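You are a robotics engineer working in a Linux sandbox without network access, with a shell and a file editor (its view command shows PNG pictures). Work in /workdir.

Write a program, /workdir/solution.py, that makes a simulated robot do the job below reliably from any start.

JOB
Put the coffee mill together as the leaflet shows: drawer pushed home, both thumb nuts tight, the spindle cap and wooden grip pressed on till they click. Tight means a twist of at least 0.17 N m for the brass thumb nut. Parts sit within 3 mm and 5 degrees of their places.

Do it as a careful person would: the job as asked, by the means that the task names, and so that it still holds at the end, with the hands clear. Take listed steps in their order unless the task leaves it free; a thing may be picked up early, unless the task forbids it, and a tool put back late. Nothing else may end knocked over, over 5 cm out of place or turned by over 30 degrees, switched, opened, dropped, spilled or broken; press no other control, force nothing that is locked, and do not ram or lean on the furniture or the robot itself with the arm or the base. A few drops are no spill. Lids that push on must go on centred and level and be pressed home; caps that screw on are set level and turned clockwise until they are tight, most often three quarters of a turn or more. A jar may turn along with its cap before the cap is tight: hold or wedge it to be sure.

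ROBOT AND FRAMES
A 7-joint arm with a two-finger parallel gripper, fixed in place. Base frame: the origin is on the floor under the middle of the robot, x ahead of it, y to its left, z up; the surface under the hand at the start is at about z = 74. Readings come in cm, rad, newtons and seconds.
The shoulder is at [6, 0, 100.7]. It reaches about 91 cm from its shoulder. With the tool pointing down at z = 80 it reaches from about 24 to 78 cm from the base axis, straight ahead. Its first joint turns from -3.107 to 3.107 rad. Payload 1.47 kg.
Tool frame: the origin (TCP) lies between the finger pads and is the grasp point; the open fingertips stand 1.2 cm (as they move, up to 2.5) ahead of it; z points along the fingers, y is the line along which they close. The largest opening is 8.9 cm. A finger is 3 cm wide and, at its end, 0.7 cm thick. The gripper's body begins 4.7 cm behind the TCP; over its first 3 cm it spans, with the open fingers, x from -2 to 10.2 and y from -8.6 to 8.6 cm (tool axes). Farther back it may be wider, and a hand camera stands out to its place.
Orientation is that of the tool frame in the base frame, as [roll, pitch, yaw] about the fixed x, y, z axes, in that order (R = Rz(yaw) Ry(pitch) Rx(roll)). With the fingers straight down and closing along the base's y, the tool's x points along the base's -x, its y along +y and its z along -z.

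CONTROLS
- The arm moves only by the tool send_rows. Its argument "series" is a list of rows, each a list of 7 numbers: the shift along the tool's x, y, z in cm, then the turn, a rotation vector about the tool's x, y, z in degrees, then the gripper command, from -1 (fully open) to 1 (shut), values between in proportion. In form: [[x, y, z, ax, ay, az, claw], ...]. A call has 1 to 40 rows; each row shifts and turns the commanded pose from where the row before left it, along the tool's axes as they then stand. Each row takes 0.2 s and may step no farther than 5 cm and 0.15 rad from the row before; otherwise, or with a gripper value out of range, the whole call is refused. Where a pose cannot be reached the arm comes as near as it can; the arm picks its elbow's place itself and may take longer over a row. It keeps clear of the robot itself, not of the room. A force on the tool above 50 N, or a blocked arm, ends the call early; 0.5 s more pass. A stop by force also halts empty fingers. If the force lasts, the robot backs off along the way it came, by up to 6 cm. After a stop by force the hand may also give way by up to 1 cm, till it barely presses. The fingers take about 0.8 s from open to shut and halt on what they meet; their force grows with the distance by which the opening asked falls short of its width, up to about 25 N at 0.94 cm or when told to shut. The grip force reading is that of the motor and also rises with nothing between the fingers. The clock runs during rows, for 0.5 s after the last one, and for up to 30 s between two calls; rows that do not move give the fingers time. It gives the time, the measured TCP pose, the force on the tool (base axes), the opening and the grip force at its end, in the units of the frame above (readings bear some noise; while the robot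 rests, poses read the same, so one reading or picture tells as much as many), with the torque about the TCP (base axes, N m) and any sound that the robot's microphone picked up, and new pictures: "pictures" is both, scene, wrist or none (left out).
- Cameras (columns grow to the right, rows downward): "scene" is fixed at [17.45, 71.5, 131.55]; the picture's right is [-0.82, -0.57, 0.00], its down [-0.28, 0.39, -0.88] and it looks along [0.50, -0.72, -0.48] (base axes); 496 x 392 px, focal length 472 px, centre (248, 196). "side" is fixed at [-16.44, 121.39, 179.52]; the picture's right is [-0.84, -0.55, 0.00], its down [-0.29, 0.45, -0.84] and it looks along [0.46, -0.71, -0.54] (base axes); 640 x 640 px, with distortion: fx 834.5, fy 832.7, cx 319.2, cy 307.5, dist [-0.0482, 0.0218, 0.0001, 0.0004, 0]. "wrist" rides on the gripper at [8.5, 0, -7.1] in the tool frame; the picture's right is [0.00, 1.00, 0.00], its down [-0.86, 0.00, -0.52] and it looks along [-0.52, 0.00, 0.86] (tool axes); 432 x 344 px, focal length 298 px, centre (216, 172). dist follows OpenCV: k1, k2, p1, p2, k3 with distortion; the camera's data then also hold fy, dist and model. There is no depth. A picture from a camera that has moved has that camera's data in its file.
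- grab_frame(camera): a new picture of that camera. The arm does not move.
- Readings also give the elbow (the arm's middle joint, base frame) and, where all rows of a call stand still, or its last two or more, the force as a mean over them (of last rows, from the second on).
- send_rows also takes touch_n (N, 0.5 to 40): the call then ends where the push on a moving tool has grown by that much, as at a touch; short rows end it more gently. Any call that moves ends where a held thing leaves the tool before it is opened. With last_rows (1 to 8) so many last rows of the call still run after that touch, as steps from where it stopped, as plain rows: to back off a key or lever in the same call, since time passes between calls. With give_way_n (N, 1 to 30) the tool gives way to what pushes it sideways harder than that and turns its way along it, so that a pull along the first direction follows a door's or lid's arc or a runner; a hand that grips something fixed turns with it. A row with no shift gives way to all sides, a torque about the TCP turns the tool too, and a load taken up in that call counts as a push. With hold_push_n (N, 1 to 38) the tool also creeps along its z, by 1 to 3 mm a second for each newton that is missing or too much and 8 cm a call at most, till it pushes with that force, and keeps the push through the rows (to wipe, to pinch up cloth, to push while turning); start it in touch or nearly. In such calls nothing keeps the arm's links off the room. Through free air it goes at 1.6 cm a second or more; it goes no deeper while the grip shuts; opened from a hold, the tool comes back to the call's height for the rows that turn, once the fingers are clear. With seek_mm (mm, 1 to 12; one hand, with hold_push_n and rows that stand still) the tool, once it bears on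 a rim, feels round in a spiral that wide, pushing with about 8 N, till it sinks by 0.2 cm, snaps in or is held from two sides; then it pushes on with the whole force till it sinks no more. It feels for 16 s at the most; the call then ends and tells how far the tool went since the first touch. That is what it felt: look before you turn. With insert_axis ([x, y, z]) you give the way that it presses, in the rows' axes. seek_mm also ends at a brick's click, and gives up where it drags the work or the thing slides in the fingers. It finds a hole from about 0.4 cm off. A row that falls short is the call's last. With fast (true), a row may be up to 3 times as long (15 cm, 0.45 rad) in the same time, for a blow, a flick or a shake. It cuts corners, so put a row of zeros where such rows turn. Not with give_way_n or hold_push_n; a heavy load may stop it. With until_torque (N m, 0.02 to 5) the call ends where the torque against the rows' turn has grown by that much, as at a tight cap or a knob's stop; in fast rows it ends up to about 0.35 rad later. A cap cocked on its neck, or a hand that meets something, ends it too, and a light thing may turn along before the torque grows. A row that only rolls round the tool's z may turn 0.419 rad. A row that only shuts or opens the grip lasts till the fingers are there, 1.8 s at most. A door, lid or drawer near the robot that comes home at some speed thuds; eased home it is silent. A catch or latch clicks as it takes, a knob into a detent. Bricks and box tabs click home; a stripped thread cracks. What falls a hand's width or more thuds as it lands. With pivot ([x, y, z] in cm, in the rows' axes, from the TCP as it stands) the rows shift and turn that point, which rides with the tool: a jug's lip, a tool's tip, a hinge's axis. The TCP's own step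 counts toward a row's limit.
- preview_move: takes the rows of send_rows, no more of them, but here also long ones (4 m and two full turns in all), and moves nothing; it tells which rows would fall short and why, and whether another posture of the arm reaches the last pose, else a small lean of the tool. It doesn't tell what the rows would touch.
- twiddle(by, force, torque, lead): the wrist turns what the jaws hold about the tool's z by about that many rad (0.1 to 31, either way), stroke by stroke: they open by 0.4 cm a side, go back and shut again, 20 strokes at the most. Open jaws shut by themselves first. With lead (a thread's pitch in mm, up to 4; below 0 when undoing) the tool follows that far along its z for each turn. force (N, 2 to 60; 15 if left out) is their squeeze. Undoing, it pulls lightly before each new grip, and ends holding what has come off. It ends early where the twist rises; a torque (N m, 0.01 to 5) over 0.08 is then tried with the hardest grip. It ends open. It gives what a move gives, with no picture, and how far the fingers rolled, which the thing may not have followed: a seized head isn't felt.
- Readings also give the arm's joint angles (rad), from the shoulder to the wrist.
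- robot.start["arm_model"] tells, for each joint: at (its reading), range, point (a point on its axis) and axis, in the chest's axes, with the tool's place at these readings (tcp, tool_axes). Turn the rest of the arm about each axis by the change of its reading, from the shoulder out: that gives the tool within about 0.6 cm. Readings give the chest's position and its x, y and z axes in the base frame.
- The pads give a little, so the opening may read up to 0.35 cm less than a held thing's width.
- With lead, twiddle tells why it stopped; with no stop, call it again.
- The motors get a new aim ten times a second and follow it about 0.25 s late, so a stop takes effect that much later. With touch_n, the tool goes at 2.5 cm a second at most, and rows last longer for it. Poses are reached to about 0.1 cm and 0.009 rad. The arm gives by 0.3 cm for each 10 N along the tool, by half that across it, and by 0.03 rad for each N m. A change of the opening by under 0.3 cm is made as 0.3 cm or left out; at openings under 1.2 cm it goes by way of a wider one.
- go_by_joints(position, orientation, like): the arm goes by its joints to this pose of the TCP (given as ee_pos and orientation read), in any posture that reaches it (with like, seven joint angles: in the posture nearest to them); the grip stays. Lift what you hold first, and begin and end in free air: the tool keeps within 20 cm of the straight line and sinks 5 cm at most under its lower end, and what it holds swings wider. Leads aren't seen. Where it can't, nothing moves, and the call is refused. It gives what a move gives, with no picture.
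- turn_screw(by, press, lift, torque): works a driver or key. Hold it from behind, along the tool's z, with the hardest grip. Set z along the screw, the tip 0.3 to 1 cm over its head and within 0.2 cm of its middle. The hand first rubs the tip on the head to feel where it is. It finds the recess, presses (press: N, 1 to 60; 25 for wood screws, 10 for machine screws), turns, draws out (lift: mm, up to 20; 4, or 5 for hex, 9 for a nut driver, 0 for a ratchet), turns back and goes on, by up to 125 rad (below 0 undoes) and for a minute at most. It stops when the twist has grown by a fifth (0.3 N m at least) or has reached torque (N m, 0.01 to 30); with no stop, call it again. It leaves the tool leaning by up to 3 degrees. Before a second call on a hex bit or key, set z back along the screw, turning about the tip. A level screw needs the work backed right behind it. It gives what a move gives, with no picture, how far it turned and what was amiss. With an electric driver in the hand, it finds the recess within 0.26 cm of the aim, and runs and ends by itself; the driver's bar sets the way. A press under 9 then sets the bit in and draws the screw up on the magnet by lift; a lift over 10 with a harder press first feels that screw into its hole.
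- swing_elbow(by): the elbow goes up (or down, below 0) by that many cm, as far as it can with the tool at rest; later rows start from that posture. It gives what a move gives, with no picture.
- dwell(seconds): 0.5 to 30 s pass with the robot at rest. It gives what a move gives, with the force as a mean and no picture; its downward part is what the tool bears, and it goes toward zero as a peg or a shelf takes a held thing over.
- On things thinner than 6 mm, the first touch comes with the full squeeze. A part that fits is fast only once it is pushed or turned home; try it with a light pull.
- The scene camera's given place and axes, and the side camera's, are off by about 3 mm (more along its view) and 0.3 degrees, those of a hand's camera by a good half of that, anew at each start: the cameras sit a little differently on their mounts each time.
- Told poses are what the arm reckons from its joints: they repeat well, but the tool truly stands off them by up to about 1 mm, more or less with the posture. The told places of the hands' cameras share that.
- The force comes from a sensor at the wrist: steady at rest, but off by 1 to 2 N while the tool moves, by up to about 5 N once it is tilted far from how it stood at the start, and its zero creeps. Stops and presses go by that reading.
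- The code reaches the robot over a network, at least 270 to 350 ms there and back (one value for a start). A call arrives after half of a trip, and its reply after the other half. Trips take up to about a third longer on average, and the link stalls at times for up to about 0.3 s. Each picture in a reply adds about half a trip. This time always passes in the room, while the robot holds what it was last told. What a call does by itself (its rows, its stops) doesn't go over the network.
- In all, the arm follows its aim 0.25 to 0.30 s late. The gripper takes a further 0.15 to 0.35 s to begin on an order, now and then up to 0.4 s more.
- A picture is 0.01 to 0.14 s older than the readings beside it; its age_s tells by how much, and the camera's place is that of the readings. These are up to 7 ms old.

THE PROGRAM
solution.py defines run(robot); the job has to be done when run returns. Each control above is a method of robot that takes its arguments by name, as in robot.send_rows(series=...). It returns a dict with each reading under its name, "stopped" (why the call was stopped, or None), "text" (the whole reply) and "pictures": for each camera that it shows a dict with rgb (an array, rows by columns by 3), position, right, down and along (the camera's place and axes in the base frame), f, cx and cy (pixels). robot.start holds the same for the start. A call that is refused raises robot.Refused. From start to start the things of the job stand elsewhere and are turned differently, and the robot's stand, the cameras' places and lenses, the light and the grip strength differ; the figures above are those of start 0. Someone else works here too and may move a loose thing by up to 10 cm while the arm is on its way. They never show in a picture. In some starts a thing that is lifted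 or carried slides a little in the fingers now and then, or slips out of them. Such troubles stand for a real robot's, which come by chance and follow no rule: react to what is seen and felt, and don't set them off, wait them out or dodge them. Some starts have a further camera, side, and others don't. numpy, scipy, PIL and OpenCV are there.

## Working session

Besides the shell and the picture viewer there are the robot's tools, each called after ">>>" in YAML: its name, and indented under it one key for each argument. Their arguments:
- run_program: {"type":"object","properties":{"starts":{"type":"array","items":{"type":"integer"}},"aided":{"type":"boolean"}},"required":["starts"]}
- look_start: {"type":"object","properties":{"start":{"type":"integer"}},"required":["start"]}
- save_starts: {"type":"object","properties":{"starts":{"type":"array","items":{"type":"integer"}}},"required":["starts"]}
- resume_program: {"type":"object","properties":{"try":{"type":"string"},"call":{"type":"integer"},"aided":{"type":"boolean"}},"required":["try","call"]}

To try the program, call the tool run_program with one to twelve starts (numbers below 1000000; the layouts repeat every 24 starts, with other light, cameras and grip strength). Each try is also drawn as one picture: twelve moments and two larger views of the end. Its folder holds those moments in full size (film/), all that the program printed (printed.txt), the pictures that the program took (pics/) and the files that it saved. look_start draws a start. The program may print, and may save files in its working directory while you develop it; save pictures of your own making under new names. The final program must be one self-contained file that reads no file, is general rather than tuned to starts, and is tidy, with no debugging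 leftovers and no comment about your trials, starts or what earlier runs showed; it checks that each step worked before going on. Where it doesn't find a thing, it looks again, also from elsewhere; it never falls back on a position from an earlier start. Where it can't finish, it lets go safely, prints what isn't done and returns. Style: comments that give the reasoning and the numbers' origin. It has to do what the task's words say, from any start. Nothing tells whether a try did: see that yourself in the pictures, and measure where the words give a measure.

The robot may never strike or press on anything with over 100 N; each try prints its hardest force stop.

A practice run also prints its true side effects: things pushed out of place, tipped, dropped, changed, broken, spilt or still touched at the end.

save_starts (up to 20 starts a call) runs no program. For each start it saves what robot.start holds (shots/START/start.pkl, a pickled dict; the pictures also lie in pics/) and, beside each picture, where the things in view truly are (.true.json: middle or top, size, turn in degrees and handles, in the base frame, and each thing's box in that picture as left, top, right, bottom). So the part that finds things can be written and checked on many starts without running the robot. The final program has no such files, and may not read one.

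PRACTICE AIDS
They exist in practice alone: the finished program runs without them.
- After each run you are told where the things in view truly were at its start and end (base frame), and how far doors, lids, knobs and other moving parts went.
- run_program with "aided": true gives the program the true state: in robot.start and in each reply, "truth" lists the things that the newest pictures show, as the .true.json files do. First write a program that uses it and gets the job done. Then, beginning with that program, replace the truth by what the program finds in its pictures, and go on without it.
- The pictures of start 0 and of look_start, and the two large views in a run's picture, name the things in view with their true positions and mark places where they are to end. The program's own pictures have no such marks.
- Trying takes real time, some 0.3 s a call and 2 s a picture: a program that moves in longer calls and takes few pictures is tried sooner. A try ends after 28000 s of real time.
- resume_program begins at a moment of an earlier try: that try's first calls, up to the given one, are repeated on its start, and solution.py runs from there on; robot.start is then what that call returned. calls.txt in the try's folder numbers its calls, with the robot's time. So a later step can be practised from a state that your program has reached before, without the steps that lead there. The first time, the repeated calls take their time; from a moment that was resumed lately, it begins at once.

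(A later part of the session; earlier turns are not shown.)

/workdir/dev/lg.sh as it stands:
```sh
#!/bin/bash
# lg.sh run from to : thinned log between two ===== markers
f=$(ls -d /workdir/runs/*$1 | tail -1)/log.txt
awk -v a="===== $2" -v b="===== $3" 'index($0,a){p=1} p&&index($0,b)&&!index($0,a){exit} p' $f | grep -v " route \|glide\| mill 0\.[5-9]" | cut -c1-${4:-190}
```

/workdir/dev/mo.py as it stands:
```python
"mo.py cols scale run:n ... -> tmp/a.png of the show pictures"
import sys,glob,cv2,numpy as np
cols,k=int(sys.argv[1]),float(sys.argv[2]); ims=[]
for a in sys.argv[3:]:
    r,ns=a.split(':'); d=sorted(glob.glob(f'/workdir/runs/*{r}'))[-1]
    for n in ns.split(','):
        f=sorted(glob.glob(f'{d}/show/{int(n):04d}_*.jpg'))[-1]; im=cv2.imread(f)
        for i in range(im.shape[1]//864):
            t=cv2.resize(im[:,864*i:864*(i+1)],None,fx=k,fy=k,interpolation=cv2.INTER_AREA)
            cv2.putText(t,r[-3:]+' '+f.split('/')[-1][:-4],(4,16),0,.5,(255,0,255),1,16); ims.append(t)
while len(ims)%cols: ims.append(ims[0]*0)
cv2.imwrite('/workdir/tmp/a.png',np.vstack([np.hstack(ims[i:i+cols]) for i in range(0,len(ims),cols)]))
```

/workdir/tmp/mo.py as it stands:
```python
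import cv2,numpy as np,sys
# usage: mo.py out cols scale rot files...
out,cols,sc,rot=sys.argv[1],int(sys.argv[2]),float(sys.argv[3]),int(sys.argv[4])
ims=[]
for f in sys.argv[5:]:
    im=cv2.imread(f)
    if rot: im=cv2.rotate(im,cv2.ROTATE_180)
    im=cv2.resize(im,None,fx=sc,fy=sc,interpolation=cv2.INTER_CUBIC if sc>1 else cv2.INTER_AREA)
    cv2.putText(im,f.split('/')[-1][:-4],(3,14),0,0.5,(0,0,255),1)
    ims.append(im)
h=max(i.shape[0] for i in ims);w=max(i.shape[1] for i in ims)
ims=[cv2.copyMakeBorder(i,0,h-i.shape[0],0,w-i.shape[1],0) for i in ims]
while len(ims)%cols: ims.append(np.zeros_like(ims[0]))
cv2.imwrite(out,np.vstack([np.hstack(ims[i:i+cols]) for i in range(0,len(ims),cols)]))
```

```bash
cd /workdir; dev/lg.sh 033_start135 crank cap 170 | head -24; dev/lg.sh 033_start133 drawer burr 170 | head -24;  python dev/mo.py 3 0.7 033_start135:1232,1236 033_start133:194
```

```text
2261.8 #1216 ===== crank cpu 114
2269.8 #1221 confirm crank [0.58, 0.58, 0.18] (array([ 63.47, -16.  ,  76.43]), 1)
2269.8 #1221       true crank handle [63.5, -16.0, 76.4] tilt 0 yaw -90.0 mine-true [-0.03  0.    0.03] tilt 0.7
2269.8 #1221 plan crank 4.2 (2.1, 1, 0)
2276.6 #1224 take crank 0.58 0.59 True [-0.01 -0.01  0.  ]
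2276.6 #1224       true crank handle [63.5, -16.0, 76.4] tilt 0 yaw -90.0 mine-true [-0.04 -0.01  0.03] tilt 0.4
2283.6 #1227 grip 2.42 2.4 [ 0.07  0.07 -0.1 ]
2285.8 #1229 gauge crank 0.6 0.6 [-0.04 -0.01  0.02] [ 0.29 19.07  0.35] 2.42
2285.8 #1229       true crank handle [63.5, -16.0, 78.0] tilt 19 yaw -90.0 mine-true [-0.01  0.    0.13] tilt 19.3
2289.5 #1232 gauge crank 0.48 0.48 [-0.14  0.    1.46] [-1.79 19.78  0.08] 2.42
2289.5 #1232       true crank handle [55.7, 0.2, 94.8] tilt 32 yaw -92.0 mine-true [-0.14 -0.14  2.41] tilt 19.8
2289.5 #1232 guide spindle [0.46 0.31] [ 0.02 -0.07 19.  ] [-1.04 -1.05  0.02]
2289.5 #1232       true crank handle [55.7, 0.2, 94.8] tilt 32 yaw -92.0 mine-true [-0.14 -0.14  2.41] tilt 19.8
2289.5 #1232       true mill spindle [55.8, 4.0, 86.7] tilt 0 yaw -114.0 mine-true [-0.2  -0.21 -0.03] tilt 1.5
2291.8 #1233 TROUBLE the crank has slid too far in the fingers
2291.8 #1233 put_down crank [ 40.   -14.    78.29] 35 0 23.7
2295.5 #1236 gauge crank 0.51 0.51 [-0.01 -0.02  0.11] [ 8.21  0.36 -5.29] 2.42
2295.5 #1236       true crank handle [41.0, -14.5, 79.7] tilt 54 yaw 155.0 mine-true [-1.01  0.44  2.7 ] tilt 36.4
2323.8 #1253 confirm crank [0.14, 0.71, 0.36] (array([ 40.15, -14.16,  75.65]), 1)
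2323.8 #1253       true crank handle [40.2, -14.2, 75.6] tilt 0 yaw 153.0 mine-true [-0.05  0.04  0.05] tilt 1.1
2323.8 #1253 plan crank 3.0 (0.7, 1, 0)
2329.4 #1256 take crank 0.71 0.74 True [-0.01  0.    0.  ]
2329.4 #1256       true crank handle [40.2, -14.2, 75.6] tilt 0 yaw 153.0 mine-true [-0.06  0.05  0.06] tilt 0.8
2336.5 #1259 grip 2.42 2.4 [-0.04  0.08 -0.1 ]
 303.5 #182 ===== drawer cpu 29
 309.8 #186 confirm drawer [0.76] (array([ 70.66, -39.36,  77.19]), 0)
 309.8 #186       true mill drawer [70.7, -39.4, 77.2] tilt 0 yaw 85.0 mine-true [-0.04  0.04 -0.01] tilt 0.4
 309.8 #186 plan drawer 24.0 None
 321.8 #189 take drawer 0.76 0.71 True [ 0.01  0.   -0.01]
 321.8 #189       true mill drawer [70.7, -39.4, 77.2] tilt 0 yaw 85.0 mine-true [-0.03  0.04 -0.02] tilt 0.2
 329.3 #192 grip 0.49 0.48 [-0.02  0.04  0.01]
 331.4 #194 gauge drawer 0.61 0.65 [-0.25  0.05  0.1 ] [ 0.54  5.32 -0.14] 0.49
 331.4 #194       true mill drawer [70.6, -39.5, 80.2] tilt 0 yaw 85.0 mine-true [-0.38  0.17  0.56] tilt 5.2
 331.4 #194 put_down drawer [38.   12.   76.38] 0 0 0.2
 342.5 #200 gauge drawer 0.58 0.6 [ 0.01 -0.01 -0.05] [-0.42 -0.01  0.05] 0.49
 342.5 #200       true mill drawer [38.3, 12.1, 79.9] tilt 5 yaw 121.0 mine-true [-0.35 -0.14  0.52] tilt 0.3
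 360.6 #210 confirm drawer [0.55, 0.69, 0.46] (array([38.09, 12.02, 76.36]), 1)
 360.6 #210       true mill drawer [38.1, 12.0, 76.4] tilt 0 yaw 120.0 mine-true [-0.01  0.02 -0.04] tilt 0.7
 360.6 #210 plan drawer 2.5 (1.1, 1, 0)
 370.3 #213 take drawer 0.69 0.68 True [-0.02  0.01 -0.02]
 370.3 #213       true mill drawer [38.1, 12.0, 76.4] tilt 0 yaw 120.0 mine-true [-0.03  0.03 -0.06] tilt 0.2
 377.9 #216 grip 0.99 0.99 [-0.04  0.04 -0.  ]
 379.9 #218 gauge drawer 0.67 0.67 [-0.05  0.02 -0.03] [ 0.5  -0.09  0.02] 0.99
 379.9 #218       true mill drawer [38.0, 11.9, 79.4] tilt 0 yaw 120.0 mine-true [-0.    0.09  0.03] tilt 0.4
 383.4 #219    ! go_by_joints the held thing left the tool; the commanded pose is now the measured one [] open 0.0
 384.5 #220 TROUBLE the drawer slipped out of the fingers
 393.5 #225 search drawer search_near [38.43 10.39 83.27]
 406.7 #233 suspects drawer [(0.78, array([38., 11., 76.])), (0.78, array([38., 11., 76.])), (0.68, array([73.,  2., 80.])), (0.37, array([68., 43., 78.]))]
```

View /workdir/tmp/a.png

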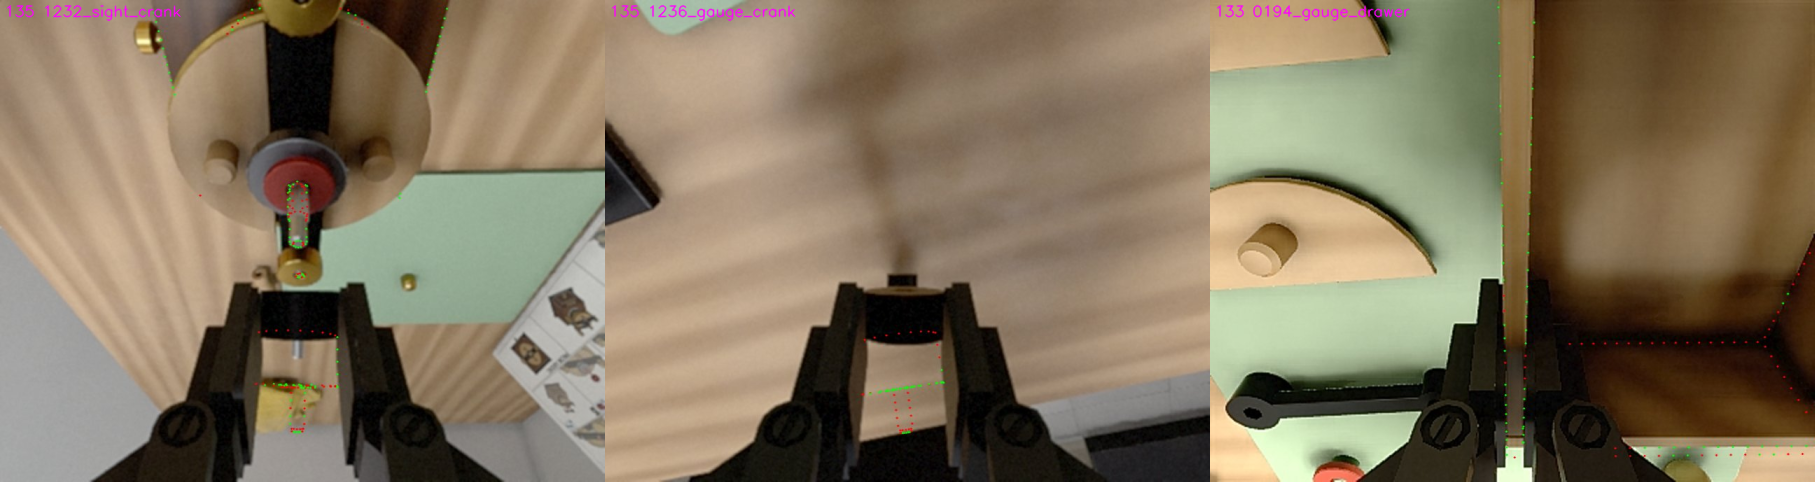

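```bash
cd /workdir; wc -l src/*.py
```

```text
    90 src/a_base.py
   141 src/b_arm.py
   245 src/c_shapes.py
   300 src/d_view.py
   291 src/e_find.py
   236 src/f_plan.py
    75 src/g_parts.py
   231 src/h_scout.py
   251 src/i_handle.py
   314 src/j_job.py
  2174 total
```

```bash
cd /workdir; cat src/a_base.py src/b_arm.py
```

```text
"""Put the coffee mill together as its leaflet shows.

Every thing of the job has a small solid model.  The wrist camera's sharp edges
are fitted to these models, which tells where a part lies, how it sits in the
fingers and whether it has gone home; the same models keep the hand clear of
the other things.  Lengths are in cm, angles in degrees, joint angles in rad,
and a pose is a 4 x 4 matrix in the robot's base frame.
"""
import itertools
from collections import namedtuple
from functools import cached_property, lru_cache

import cv2
import numpy as np
from scipy import ndimage
from scipy.spatial import cKDTree
from scipy.spatial.transform import Rotation

cv2.setNumThreads(1)

TABLE = 74.0                    # the table's top, from the task
X, Y, Z = np.eye(3)


# ---------------------------------------------------------------- poses

def shift(x=0.0, y=0.0, z=0.0):
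    pose = np.eye(4)
    pose[:3, 3] = x, y, z
    return pose


def turn(axis, degrees, about=(0, 0, 0)):
    """A turn round an axis that runs through the point `about`."""
    pose = np.eye(4)
    pose[:3, :3] = cv2.Rodrigues(unit(axis) * np.radians(degrees))[0]
    pose[:3, 3] = about - pose[:3, :3] @ about
    return pose


def nudge(step, about=(0, 0, 0)):
    """Six numbers as a pose: a shift, and a rotation vector (rad) at `about`."""
    pose = np.eye(4)
    pose[:3, :3] = cv2.Rodrigues(np.array(step[3:6], float))[0]
    pose[:3, 3] = step[:3] + about - pose[:3, :3] @ about
    return pose


def inverse(pose):
    return np.linalg.inv(pose)


def carry(pose, points):
    """Points in a pose's frame, given in the frame that the pose stands in."""
    return np.asarray(points, float) @ pose[:3, :3].T + pose[:3, 3]


def length(vectors):
    return np.linalg.norm(vectors, axis=-1)


def unit(vectors):
    vectors = np.asarray(vectors, float)
    return vectors / np.maximum(length(vectors), 1e-12)[..., None]


def rotation_vector(matrices):
    return Rotation.from_matrix(matrices[..., :3, :3]).as_rotvec()


def angle_between(a, b):
    return np.degrees(np.arccos(np.clip(np.sum(unit(a) * unit(b), -1), -1, 1)))


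def heading(vector):
    return float(np.degrees(np.arctan2(vector[1], vector[0])))


def wrap(degrees, period=360.0):
    return (degrees + period / 2) % period - period / 2


def hand_down(yaw=0.0, pitch=0.0):
    """Fingers down, the camera on the side that `yaw` points to; a pitch
    swings the fingertips toward that side."""
    return turn(Z, yaw) @ turn(Y, -pitch) @ np.diag([1.0, -1, -1, 1])


class Trouble(Exception):
    """A step did not go as planned; the message says what was seen or felt."""


# ---------------------------------------------------------------- the arm

WIDEST = 8.89                   # the fingers' largest opening


def finger_reach(opening):
    """How far the fingertips stand ahead of the TCP.  They swing on links, so
    this changes with the opening; measured by touching the table."""
    return float(np.interp(opening, [0, 1.1, 2.2, 3.6, 5.3, 7.07, WIDEST],
                           [2.47, 2.54, 2.57, 2.45, 2.25, 1.87, 1.25]))


class Arm:
    """The robot's controls in terms of poses, and the arm's kinematics."""

    def __init__(self, robot):
        self.robot = robot
        model = {key: np.array(value, float)
                 for key, value in robot.start["arm_model"].items()}
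        chest = shift(*robot.start["chest position"])
        chest[:3, :3] = np.transpose(robot.start["chest axes"])
        self.zero, self.limits = model["at"], model["range"]
        self.pivots = carry(chest, model["point"])
        self.axes = unit(model["axis"] @ chest[:3, :3].T)
        tool = shift(*model["tcp"])
        tool[:3, :3] = Rotation.from_matrix(model["tool_axes"].T).as_matrix()
        self.tool = chest @ tool
        self.shoulder = self.pivots[1]
        self.claw, self.heard = -1.0, ""
        self.read(robot.start)
        self.aim = self.pose

    def read(self, reply):
        self.pose = shift(*reply["ee_pos"])
        self.pose[:3, :3] = Rotation.from_euler("xyz", reply["orientation"]).as_matrix()
        self.joints = np.array(reply["joint angles"], float)
        self.opening = reply["opening"]
        self.force = np.array(reply["contact_force"], float)
        self.stopped = reply["stopped"] or ""
        self.text = reply["text"]
        self.heard += "".join(line for line in self.text.splitlines() if line.startswith("heard"))

    def call(self, control, **arguments):
        try:
            self.read(getattr(self.robot, control)(**arguments))
        except self.robot.Refused as refusal:
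            raise Trouble(f"{control} was refused: {refusal}") from None

    def forward(self, joints):
        """Tool poses, and each joint's pivot and axis, for rows of joint angles."""
        joints = np.atleast_2d(joints)
        link = np.tile(np.eye(4), (len(joints), 1, 1))
        pivots, axes = [], []
        for pivot, axis, angle in zip(self.pivots, self.axes, (joints - self.zero).T):
            pivots.append(link[:, :3, :3] @ pivot + link[:, :3, 3])
            axes.append(link[:, :3, :3] @ axis)
            step = np.tile(np.eye(4), (len(joints), 1, 1))
            step[:, :3, :3] = Rotation.from_rotvec(np.outer(angle, axis)).as_matrix()
            step[:, :3, 3] = pivot - step[:, :3, :3] @ pivot
            link = link @ step
        return link @ self.tool, np.stack(pivots, 1), np.stack(axes, 1)

    def solve(self, poses):
        """Joint angles for tool poses, and which of them can be reached.  The
        third joint stays at zero, which keeps the elbow up, away from the table."""
        poses = np.reshape(poses, (-1, 4, 4))
        wrist = poses[:, :3, 3] - 22 * poses[:, :3, 2] - self.shoulder
        joints = np.tile([0, 0.2, 0, 1.3, 0, 1.1, 0], (len(poses), 1))
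        joints[:, 0] = np.arctan2(wrist[:, 1], wrist[:, 0])
        rest = np.swapaxes(self.forward(joints)[0], 1, 2)[:, :3, :3] @ poses[:, :3, :3]
        joints[:, 6] = np.arctan2(rest[:, 1, 0] - rest[:, 0, 1], rest[:, 0, 0] + rest[:, 1, 1])
        todo = np.arange(len(poses))
        for _ in range(40):     # damped least squares; 30 cm weigh as much as 1 rad
            now, pivots, axes = self.forward(joints[todo])
            miss = np.c_[(poses[todo, :3, 3] - now[:, :3, 3]) / 30, rotation_vector(
                poses[todo, :3, :3] @ np.swapaxes(now[:, :3, :3], 1, 2))]
            slope = np.concatenate([np.cross(axes, now[:, None, :3, 3] - pivots) / 30, axes], 2)
            slope[:, 2] = 0
            step = (slope @ np.linalg.solve(np.swapaxes(slope, 1, 2) @ slope + 1e-3 * np.eye(6),
                                            miss[..., None]))[..., 0]
            joints[todo] += step / np.maximum(1, np.abs(step).max(1) / 0.4)[:, None]
            todo = todo[length(miss) > 5e-4]
            if not len(todo):
                break
        joints[:, 6] = wrap(joints[:, 6], 2 * np.pi)
        reached = ((joints > self.limits[:, 0] + 0.06) & (joints < self.limits[:, 1] - 0.06)).all(1)
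        reached &= (joints[:, 3] > 0.62) & (joints[:, 3] < 2.9)     # the elbow is straight at 0.4
        reached &= np.abs(joints[:, 4]) < 1.9                       # the wrist is not flipped over
        reached[todo] = False
        return joints, reached

    def jump(self, goal):
        """Go through free air, straight in the joints.  A swing of over 0.8 rad is
        split, since the tool has to keep within 20 cm of a straight line."""
        count = int(np.abs(goal - self.joints)[:6].max() / 0.8) + 1
        for joints in np.linspace(self.joints, goal, count + 1)[1:]:
            pose = self.forward(joints)[0][0]
            self.call("go_by_joints", position=pose[:3, 3].tolist(), like=joints.tolist(),
                      orientation=Rotation.from_matrix(pose[:3, :3]).as_euler("xyz").tolist())
            self.aim = self.pose
            self.asked = pose  #D
            if self.stopped:
                return False
        return True

    def rows(self, start, goal, step, degrees):
        """Rows for a straight move, in even steps no longer than those given."""
        way = goal[:3, 3] - start[:3, 3]
        spin = rotation_vector(start[:3, :3].T @ goal[:3, :3])
        count = int(max(1, np.ceil(length(way) / step), np.ceil(np.degrees(length(spin)) / degrees)))
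        frames = start[:3, :3] @ Rotation.from_rotvec(np.outer(range(count), spin / count)).as_matrix()
        return [[*(way / count @ frame), *np.degrees(spin / count), self.claw] for frame in frames]

    def send(self, rows, **options):
        self.call("send_rows", series=np.array(rows, float).tolist(), **options)

    def twiddle(self, **arguments):
        self.call("twiddle", **arguments)
        self.aim = self.pose

    def glide(self, *goals, step=3.0, degrees=7.0, **options):
        """Move straight through poses, with one step length for all or one for each.  Rows add up
        from the commanded pose, not the measured one, so that is tracked in `aim`.  True if not stopped."""
        start = self.aim
        rows = [row for leg in zip((start,) + goals, goals, np.broadcast_to(step, len(goals)))
                for row in self.rows(*leg, degrees)]
        for first in range(0, len(rows), 40):
            self.send(rows[first:first + 40], **options)
            if self.stopped or "out of reach" in self.text:
                self.aim = self.pose
                return False
        LOG("   glide", len(rows), "miss", self.pose[:3, 3] - goals[-1][:3, 3], np.degrees(rotation_vector(inverse(goals[-1]) @ self.pose)), *(["after jump", start[:3, 3] - self.asked[:3, 3]] if getattr(self, "asked", None) is not None else [])); self.asked = None  #D
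        self.aim = self.pose if "hold_push_n" in options else goals[-1]
        return True

    def grip(self, opening):
        """Bring the fingers to an opening; 0 is the full squeeze."""
        self.claw = float(np.clip(1 - 2 * opening / WIDEST, -1, 1))
        self.send([[0, 0, 0, 0, 0, 0, self.claw]])
```

```bash
cd /workdir; cat src/i_handle.py
```

```text
# ---------------------------------------------------------------- handling things

TOUCH = 4.0                     # N; the force reading wanders by 1 to 2 N while the tool moves
LIFT = 3.0                      # frees a part from the boards' pegs and from the spindle's holder


class Handler(Scout):
    """Takes parts, sets them down, and shifts the mill."""

    def push(self, goal, step=0.1, force=TOUCH):
        """Move till something is met.  A stop may be mere noise, so a second push has to confirm it."""
        for attempt in range(5):
            start = self.arm.pose
            if self.move(goal, step=step, touch_n=force):
                return True
            if attempt and length(self.arm.pose[:3, 3] - start[:3, 3]) < 0.08:
                break
            step = min(step, 0.15)
        return length(self.arm.pose[:3, 3] - goal[:3, 3]) < 0.08

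    def take(self, part, grasp, start, views, lift):
        """Close the fingers on a part, lift it, and look how it sits in them."""
        arm, part.pose = self.arm, start
        arm.grip(grasp.opening)
        self.travel(backed(start @ grasp.tool, HOVER))
        view, others = self.look(), self.things(part)
        before, seen = score(part, views, others), len(view.outline(part, others)) > 30
        fit(part, views + [view], others, (0.3, 0.3, 0.2, 3, 3, 3 if part.spins else 0.001), start, reaches=(3, 2, 1.5))
        LOG("take", part.name, round(before, 2), round(score(part, [view], others), 2), seen, part.middle - carry(start, part.shape.middle))  #D
        SHOW("take_" + part.name, [view], [part], others)  #D
        if seen and score(part, [view], others) < 0.4 * before:
            raise Trouble(f"the {part.name} is no longer where it was seen")
        tool = part.pose @ grasp.tool
        if not (self.push(backed(tool, 1.2), 0.5) and self.push(tool, 0.2)) and length(arm.pose[:3, 3] - tool[:3, 3]) > 0.25:
            self.move(backed(arm.aim, HOVER))
            raise Trouble(f"the fingers met something on their way to the {part.name}")
        arm.grip(0)
        LOG("grip", arm.opening, grasp.width, (inverse(tool) @ arm.pose)[:3, 3])  #D
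        if abs(arm.opening - grasp.width) > 0.35:
            width = arm.opening
            self.release(max(grasp.opening, width + 0.6))
            raise Trouble(f"the fingers closed to {width:.1f} cm on the {part.name}, not to {grasp.width:.1f}")
        # The pads centre the part between them; along them it stays where it was.
        self.held, self.grasp, part.seat = part, grasp, None
        self.hold = shift(*(inverse(arm.pose) @ tool)[:3, 3] * [1, 0, 1]) @ inverse(grasp.tool)
        if not self.push(raised(arm.aim, lift), 0.5, 12):
            self.release()
            raise Trouble(f"the {part.name} is caught on something")
        view = self.look()      # so far its place is equally unsure in all directions
        self.gauge(view, np.cross(part.middle - view.camera[:3, 3], view.tool[:3, 1]))
        sunk = (carry(start, part.shape.skin) + lift)[:, 2].min() - carry(part.pose, part.shape.skin)[:, 2].min()
        if sunk > 0.7:          # it may still be on its peg
            self.push(raised(arm.aim, sunk * Z), 0.5, 12)

    def gauge(self, view, way=Z, threaded=False):
        """Find how the held part sits between the pads.  It can only slide along them and swing round
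        the line on which they close.  One picture can't tell a shift along its line of sight, so the `way`
        in which the part may be a little off is given.  A long slide is sought the way that it would fall."""
        part, tool, others = self.held, view.tool, self.things()
        pinch = carry(self.grasp.tool, (finger_reach(self.grasp.width) - 0.6) * Z)

        def axes(way):
            across = unit(np.cross(tool[:3, 1], way))
            return np.transpose([across, tool[:3, 1], np.cross(across, tool[:3, 1])])

        def refined(pose, way, slide, swing):
            guess = Thing(part.shape, pose)
            fit(guess, [view], others, (0.001, 0.1, slide, rock, swing, rock), axes(way), reaches, True, pinch)
            return *evidence(guess, [view], others, True), guess.pose

        start, rock, reaches = tool @ self.hold, 1, (3, 2, 1.5)
        if part.shape is HOPPER:        # the pads roll on its curved wall
            rock, reaches = 3, (7, 5, 3, 2, 1.5)
            start = max((refined(turn(tool[:3, 0], roll, carry(start, pinch)) @ start, way, 0.15, 2)
                         for roll in range(-9, 10, 3)), key=first)[2]
        shown, total, kept = refined(start, way, 0.15, 1.5)
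        across, _, down = axes(Z).T
        offsets = lattice(3.5, 0.12, across, down)
        bias = 0.12 * np.sqrt(2 * np.abs(offsets @ across) + 0.15 * np.abs(offsets @ down))
        rough = []
        for swing in () if threaded else range(-100, 101, 4):
            swung = turn(tool[:3, 1], swing, carry(start, pinch)) @ start
            scores = view.sweep(part.shape, swung, offsets, True) - bias - 0.001 * abs(swing)
            rough.append((scores.max(), swing, shift(*offsets[scores.argmax()]) @ swung))
        # Some edge of the room always fits a part that is seen edge-on, so a slide has to be clearly better.
        found = [(shown / total, kept)]
        for _, swing, guess in sorted(rough, key=first)[-4:]:
            shown, own, guess = refined(guess, Z, 0.3, 3)
            found.append((shown / max(own, 0.8 * total) - 0.12 - 0.003 * min(abs(swing), 40), guess))
        pose = max(found, key=first)[1]
        change = inverse(tool) @ pose @ inverse(self.hold)  #D
        LOG("gauge", part.name, [round(f[0], 2) for f in found], carry(pose, pinch) - carry(tool @ self.hold, pinch), np.degrees(rotation_vector(change)), self.arm.opening)  #D
        self.hold, part.pose = inverse(tool) @ pose, pose
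        SHOW("gauge_" + part.name, [view], [part], others, True)  #D

    def release(self, opening=None):
        """Open the fingers and draw them straight back."""
        self.held = None
        self.arm.grip(opening or self.grasp.opening)
        self.move(backed(self.arm.aim, 1.5), step=0.5)
        self.move(backed(self.arm.aim, HOVER - 1.5))

    def rests(self, part, reserved):
        """Poses in which a part could stand or lie on a free spot of the table, each with a cost.
        Upright is best; a part that has to lie is easiest to take with its top toward the robot."""
        spots = np.c_[GRID[::4, ::4].reshape(-1, 2), np.full(GRID[::4, ::4, 0].size, TABLE + 0.5)]
        away = length((spots - self.arm.shoulder)[:, :2])
        spots = spots[(away > 34) & (away < 58) & (spots[:, 0] > 37)]
        room = clearance(dots(spots)[:, None], self.things(part) + reserved, False, part.shape.radius + 6)
        spot = spots[np.argmax(8 * room - length(spots - part.middle) + 30 * (length((spots - part.middle)[:, :2]) > 4))]
        home = heading(self.arm.shoulder - spot)
        leans = [(Y, 0, 0)] * (part.shape is not SPINDLE) + (
            [(axis, lean, 12 + abs(lean) / 3) for axis in (X, Y) for lean in (-65, -35, 35, 65)] if part.spins
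            else [(Y, part.lies, 12)])
        poses, costs = [], []
        for axis, lean, cost in leans:
            for yaw in range(-180, 180, 20) if lean or part.spins else [0]:
                for pose in part.alike(turn(Z, home + yaw) @ turn(axis, lean) @ shift(*-part.shape.middle)):
                    poses.append(shift(*spot[:2], TABLE - carry(pose, part.shape.skin)[:, 2].min()) @ pose)
                    costs.append(cost + (lean and abs(yaw) / 25))
        return np.array(poses), np.array(costs, float)

    def put_down(self, reserved=()):
        """Set the held part down on a free spot."""
        part = self.held
        grasp = Grasp(inverse(self.hold), self.grasp.width, self.grasp.opening)
        poses, costs = self.rests(part, list(reserved))
        planner = self.planner()
        for drop in (0, 0.4, 1.0, 2.0):     # the fingers may reach lower than the part
            tools = raised(poses, drop * Z) @ grasp.tool
            cost, number = planner.cheapest(grasp, tools, costs + planner.awkwardness(tools), LIFT * Z)
            if np.isfinite(cost):
                break
        else:
            raise Trouble(f"there is no place to put the {part.name} down")
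        LOG("put_down", part.name, carry(poses[number], part.shape.middle), round(tilt_of(poses[number])), drop, round(cost, 1))  #D
        self.travel(raised(tools[number], (LIFT + 1) * Z))
        self.gauge(self.look())
        tool = raised(poses[number], drop * Z) @ inverse(self.hold)
        if self.push(raised(tool, 0.7 * Z), 0.4):
            self.push(raised(tool, -0.5 * Z), 0.15)
        self.release()

    def set_aside(self, part, views, reserved=(), lift=LIFT * Z):
        plan = self.planner(part).carrying(part, lift, *self.rests(part, list(reserved)), LIFT * Z, 50)
        if plan is None:
            raise Trouble(f"the fingers can't get at the {part.name}")
        self.take(part, *plan[:2], views, lift)
        self.put_down(reserved)

    def ways_for_mill(self, home, stuck):
        """The best way to slide the mill home: aside from its neighbours, to a spot where it can
        turn, round, and into place.  Gives the way's poses and the parts that are in it."""
        start = np.r_[self.mill.pose[:2, 3], heading(self.mill.pose[:3, 0])]
        end = np.r_[home[:2, 3], start[2] + wrap(heading(home[:3, 0]) - start[2])]
        corners = np.array([[start, start + aside, [*via, start[2]], [*via, end[2]], end] for aside in lattice(3, 1.5)
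                            for via in end[:2] + list(itertools.product((3, 0, -3, -6, -9, -12, -15), (0, -2, 2)))])
        ways = np.concatenate([np.linspace(corners[:, leg], corners[:, leg + 1], count, axis=1)
                               for leg, count in enumerate((3, 8, 13, 6))], 1)
        costs = 0.1 * length(np.diff(corners[..., :2], axis=1)).sum(1)
        cos, sin = np.cos(np.radians(ways[..., 2:])), np.sin(np.radians(ways[..., 2:]))
        blocked = {}
        for thing in self.things(self.mill):
            points = carry(thing.pose, thing.shape.skin)
            points = points[length(points[:, :2] - (start + end)[:2] / 2) < 36]
            if not len(points):
                continue
            x, y = (points[::len(points) // 90 + 1, k] - ways[..., k, None] for k in (0, 1))
            gaps = np.maximum(np.abs(x * cos + y * sin) - 8.8, np.abs(y * cos - x * sin + 0.25) - 8.0).min(-1)
            if thing in self.parts:     # at the end it must leave the fingers room, and the drawer its lane
                lane = np.maximum(np.abs(x * cos + y * sin) - 8, np.abs(y * cos - x * sin + 16) - 9)[:, -1].min(-1)
                blocked[thing] = (gaps.min(1) < np.minimum(1.0, gaps[:, 0] - 0.15)) | (gaps[:, -1] < 1.8) | (lane < 0)
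                costs += blocked[thing] * (40 if thing in stuck else 4)
            else:
                costs += 6 * np.maximum(0, np.minimum(0.8, gaps[:, 0]) - gaps.min(1))
        best = costs.argmin()
        LOG("mill way", corners[best].round(1).tolist(), round(costs[best], 1), [part.name for part in blocked if blocked[part][best]])  #D
        way = [start]
        for corner in corners[best, 1:]:    # the mill twists in the fingers, so it is looked at every 3 cm or 15 degrees
            way += list(np.linspace(way[-1], corner, 1 + int(np.ceil(np.abs((corner - way[-1]) / (3, 3, 15)).max() - 0.1)))[1:])
        return ([shift(x, y, TABLE) @ turn(Z, yaw) for x, y, yaw in way if abs(yaw - start[2]) < 125],
                [part for part in blocked if blocked[part][best]])

    def drag_mill(self, way):
        """Clamp the wall between the mill's well and its front or back, and slide the mill along."""
        arm, planner = self.arm, self.planner(self.mill)
        clamps = np.array([shift(0, side * 4.2, 10.35) @ hand_down(yaw) for side in (1, -1) for yaw in (0, 180)])
        tools = np.array(way) @ clamps[:, None]
        joints, reached = arm.solve(tools)
        wrist = np.unwrap(joints[:, 6].reshape(len(clamps), -1))
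        costs = np.abs(wrist).max(1) + planner.crowding(tools, 5.8) + 10 * ~reached.reshape(len(clamps), -1).all(1)
        clamp = clamps[costs.argmin()]
        arm.grip(5.8)
        self.travel(backed(self.mill.pose @ clamp, HOVER))
        if not (self.refit_mill([self.look()]) and self.push(self.mill.pose @ clamp, 0.4)):
            self.move(backed(arm.aim, HOVER))
            raise Trouble("the fingers did not get into the mill's well")
        arm.grip(0)
        LOG("clamp", arm.opening)  #D
        for goal in way[1:] + way[-1:]:
            grasp = inverse(self.mill.pose) @ arm.aim
            went = arm.glide(goal @ grasp, step=1.0, degrees=5)
            self.place_mill(arm.pose @ inverse(grasp))
            self.mill.pose = shift(*self.mill.pose[:2, 3], TABLE) @ turn(Z, heading(self.mill.pose[:3, 0]))
            found = self.search_mill([view := self.look()], 1.8, 18)
            if not (found and went) or angle_between((self.mill.pose @ clamp)[:3, 0], arm.pose[:3, 0]) > 23:
                break           # twisted any farther, the wall would lever the fingers open
            SHOW("drag", [view], [self.mill], self.things())  #D
            LOG("drag", self.mill.pose[:2, 3] - goal[:2, 3], round(wrap(heading(self.mill.pose[:3, 0]) - heading(goal[:3, 0]))), "lag", np.degrees(rotation_vector(inverse(self.mill.pose @ clamp) @ arm.pose))[2].round(), arm.opening, arm.force)  #D
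        arm.glide(self.mill.pose @ clamp, step=0.5, degrees=5, touch_n=10)      # take the twist out of the grip
        self.release(6.0)

    def bring_mill(self):
        """Slide the mill to where the arm reaches all round it: between the boards,
        50 cm from the shoulder, with the drawer's opening toward the robot."""
        home = shift(self.arm.shoulder[0] + 50, np.mean([board.middle[1] for board in self.boards]), TABLE) @ turn(Z, -90)
        stuck = []
        for _ in range(14):
            try:
                way, blockers = self.ways_for_mill(home, stuck)
                blockers = [part for part in blockers if part not in stuck]
                if blockers:
                    stuck.append(part := blockers[0])
                    lane = [Thing(DRAWER, home @ shift(0, -y)) for y in (16, 22)]
                    self.set_aside(part, self.find(part), [Thing(MILL, pose) for pose in (*way, home)] + lane)
                    stuck.pop()
                elif length(self.mill.pose[:3, 3] - home[:3, 3]) > 2.2 or angle_between(self.mill.pose[:3, 0], home[:3, 0]) > 8:
                    self.drag_mill(way)
                    self.check_mill()
                    stuck = []
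                else:
                    return
            except Trouble as trouble:
                self.recover(trouble)
        raise Trouble("the mill could not be brought within reach")

    def recover(self, trouble):
        """Get back to empty fingers in free air, with the mill's place known."""
        print("Trying again:", trouble)
        LOG("TROUBLE", trouble)  #D
        try:
            if self.held:
                self.put_down()
        except Trouble as again:
            print("Trying again:", again)
            LOG("TROUBLE", again)  #D
            if self.held:
                self.release()
        self.check_mill()
```

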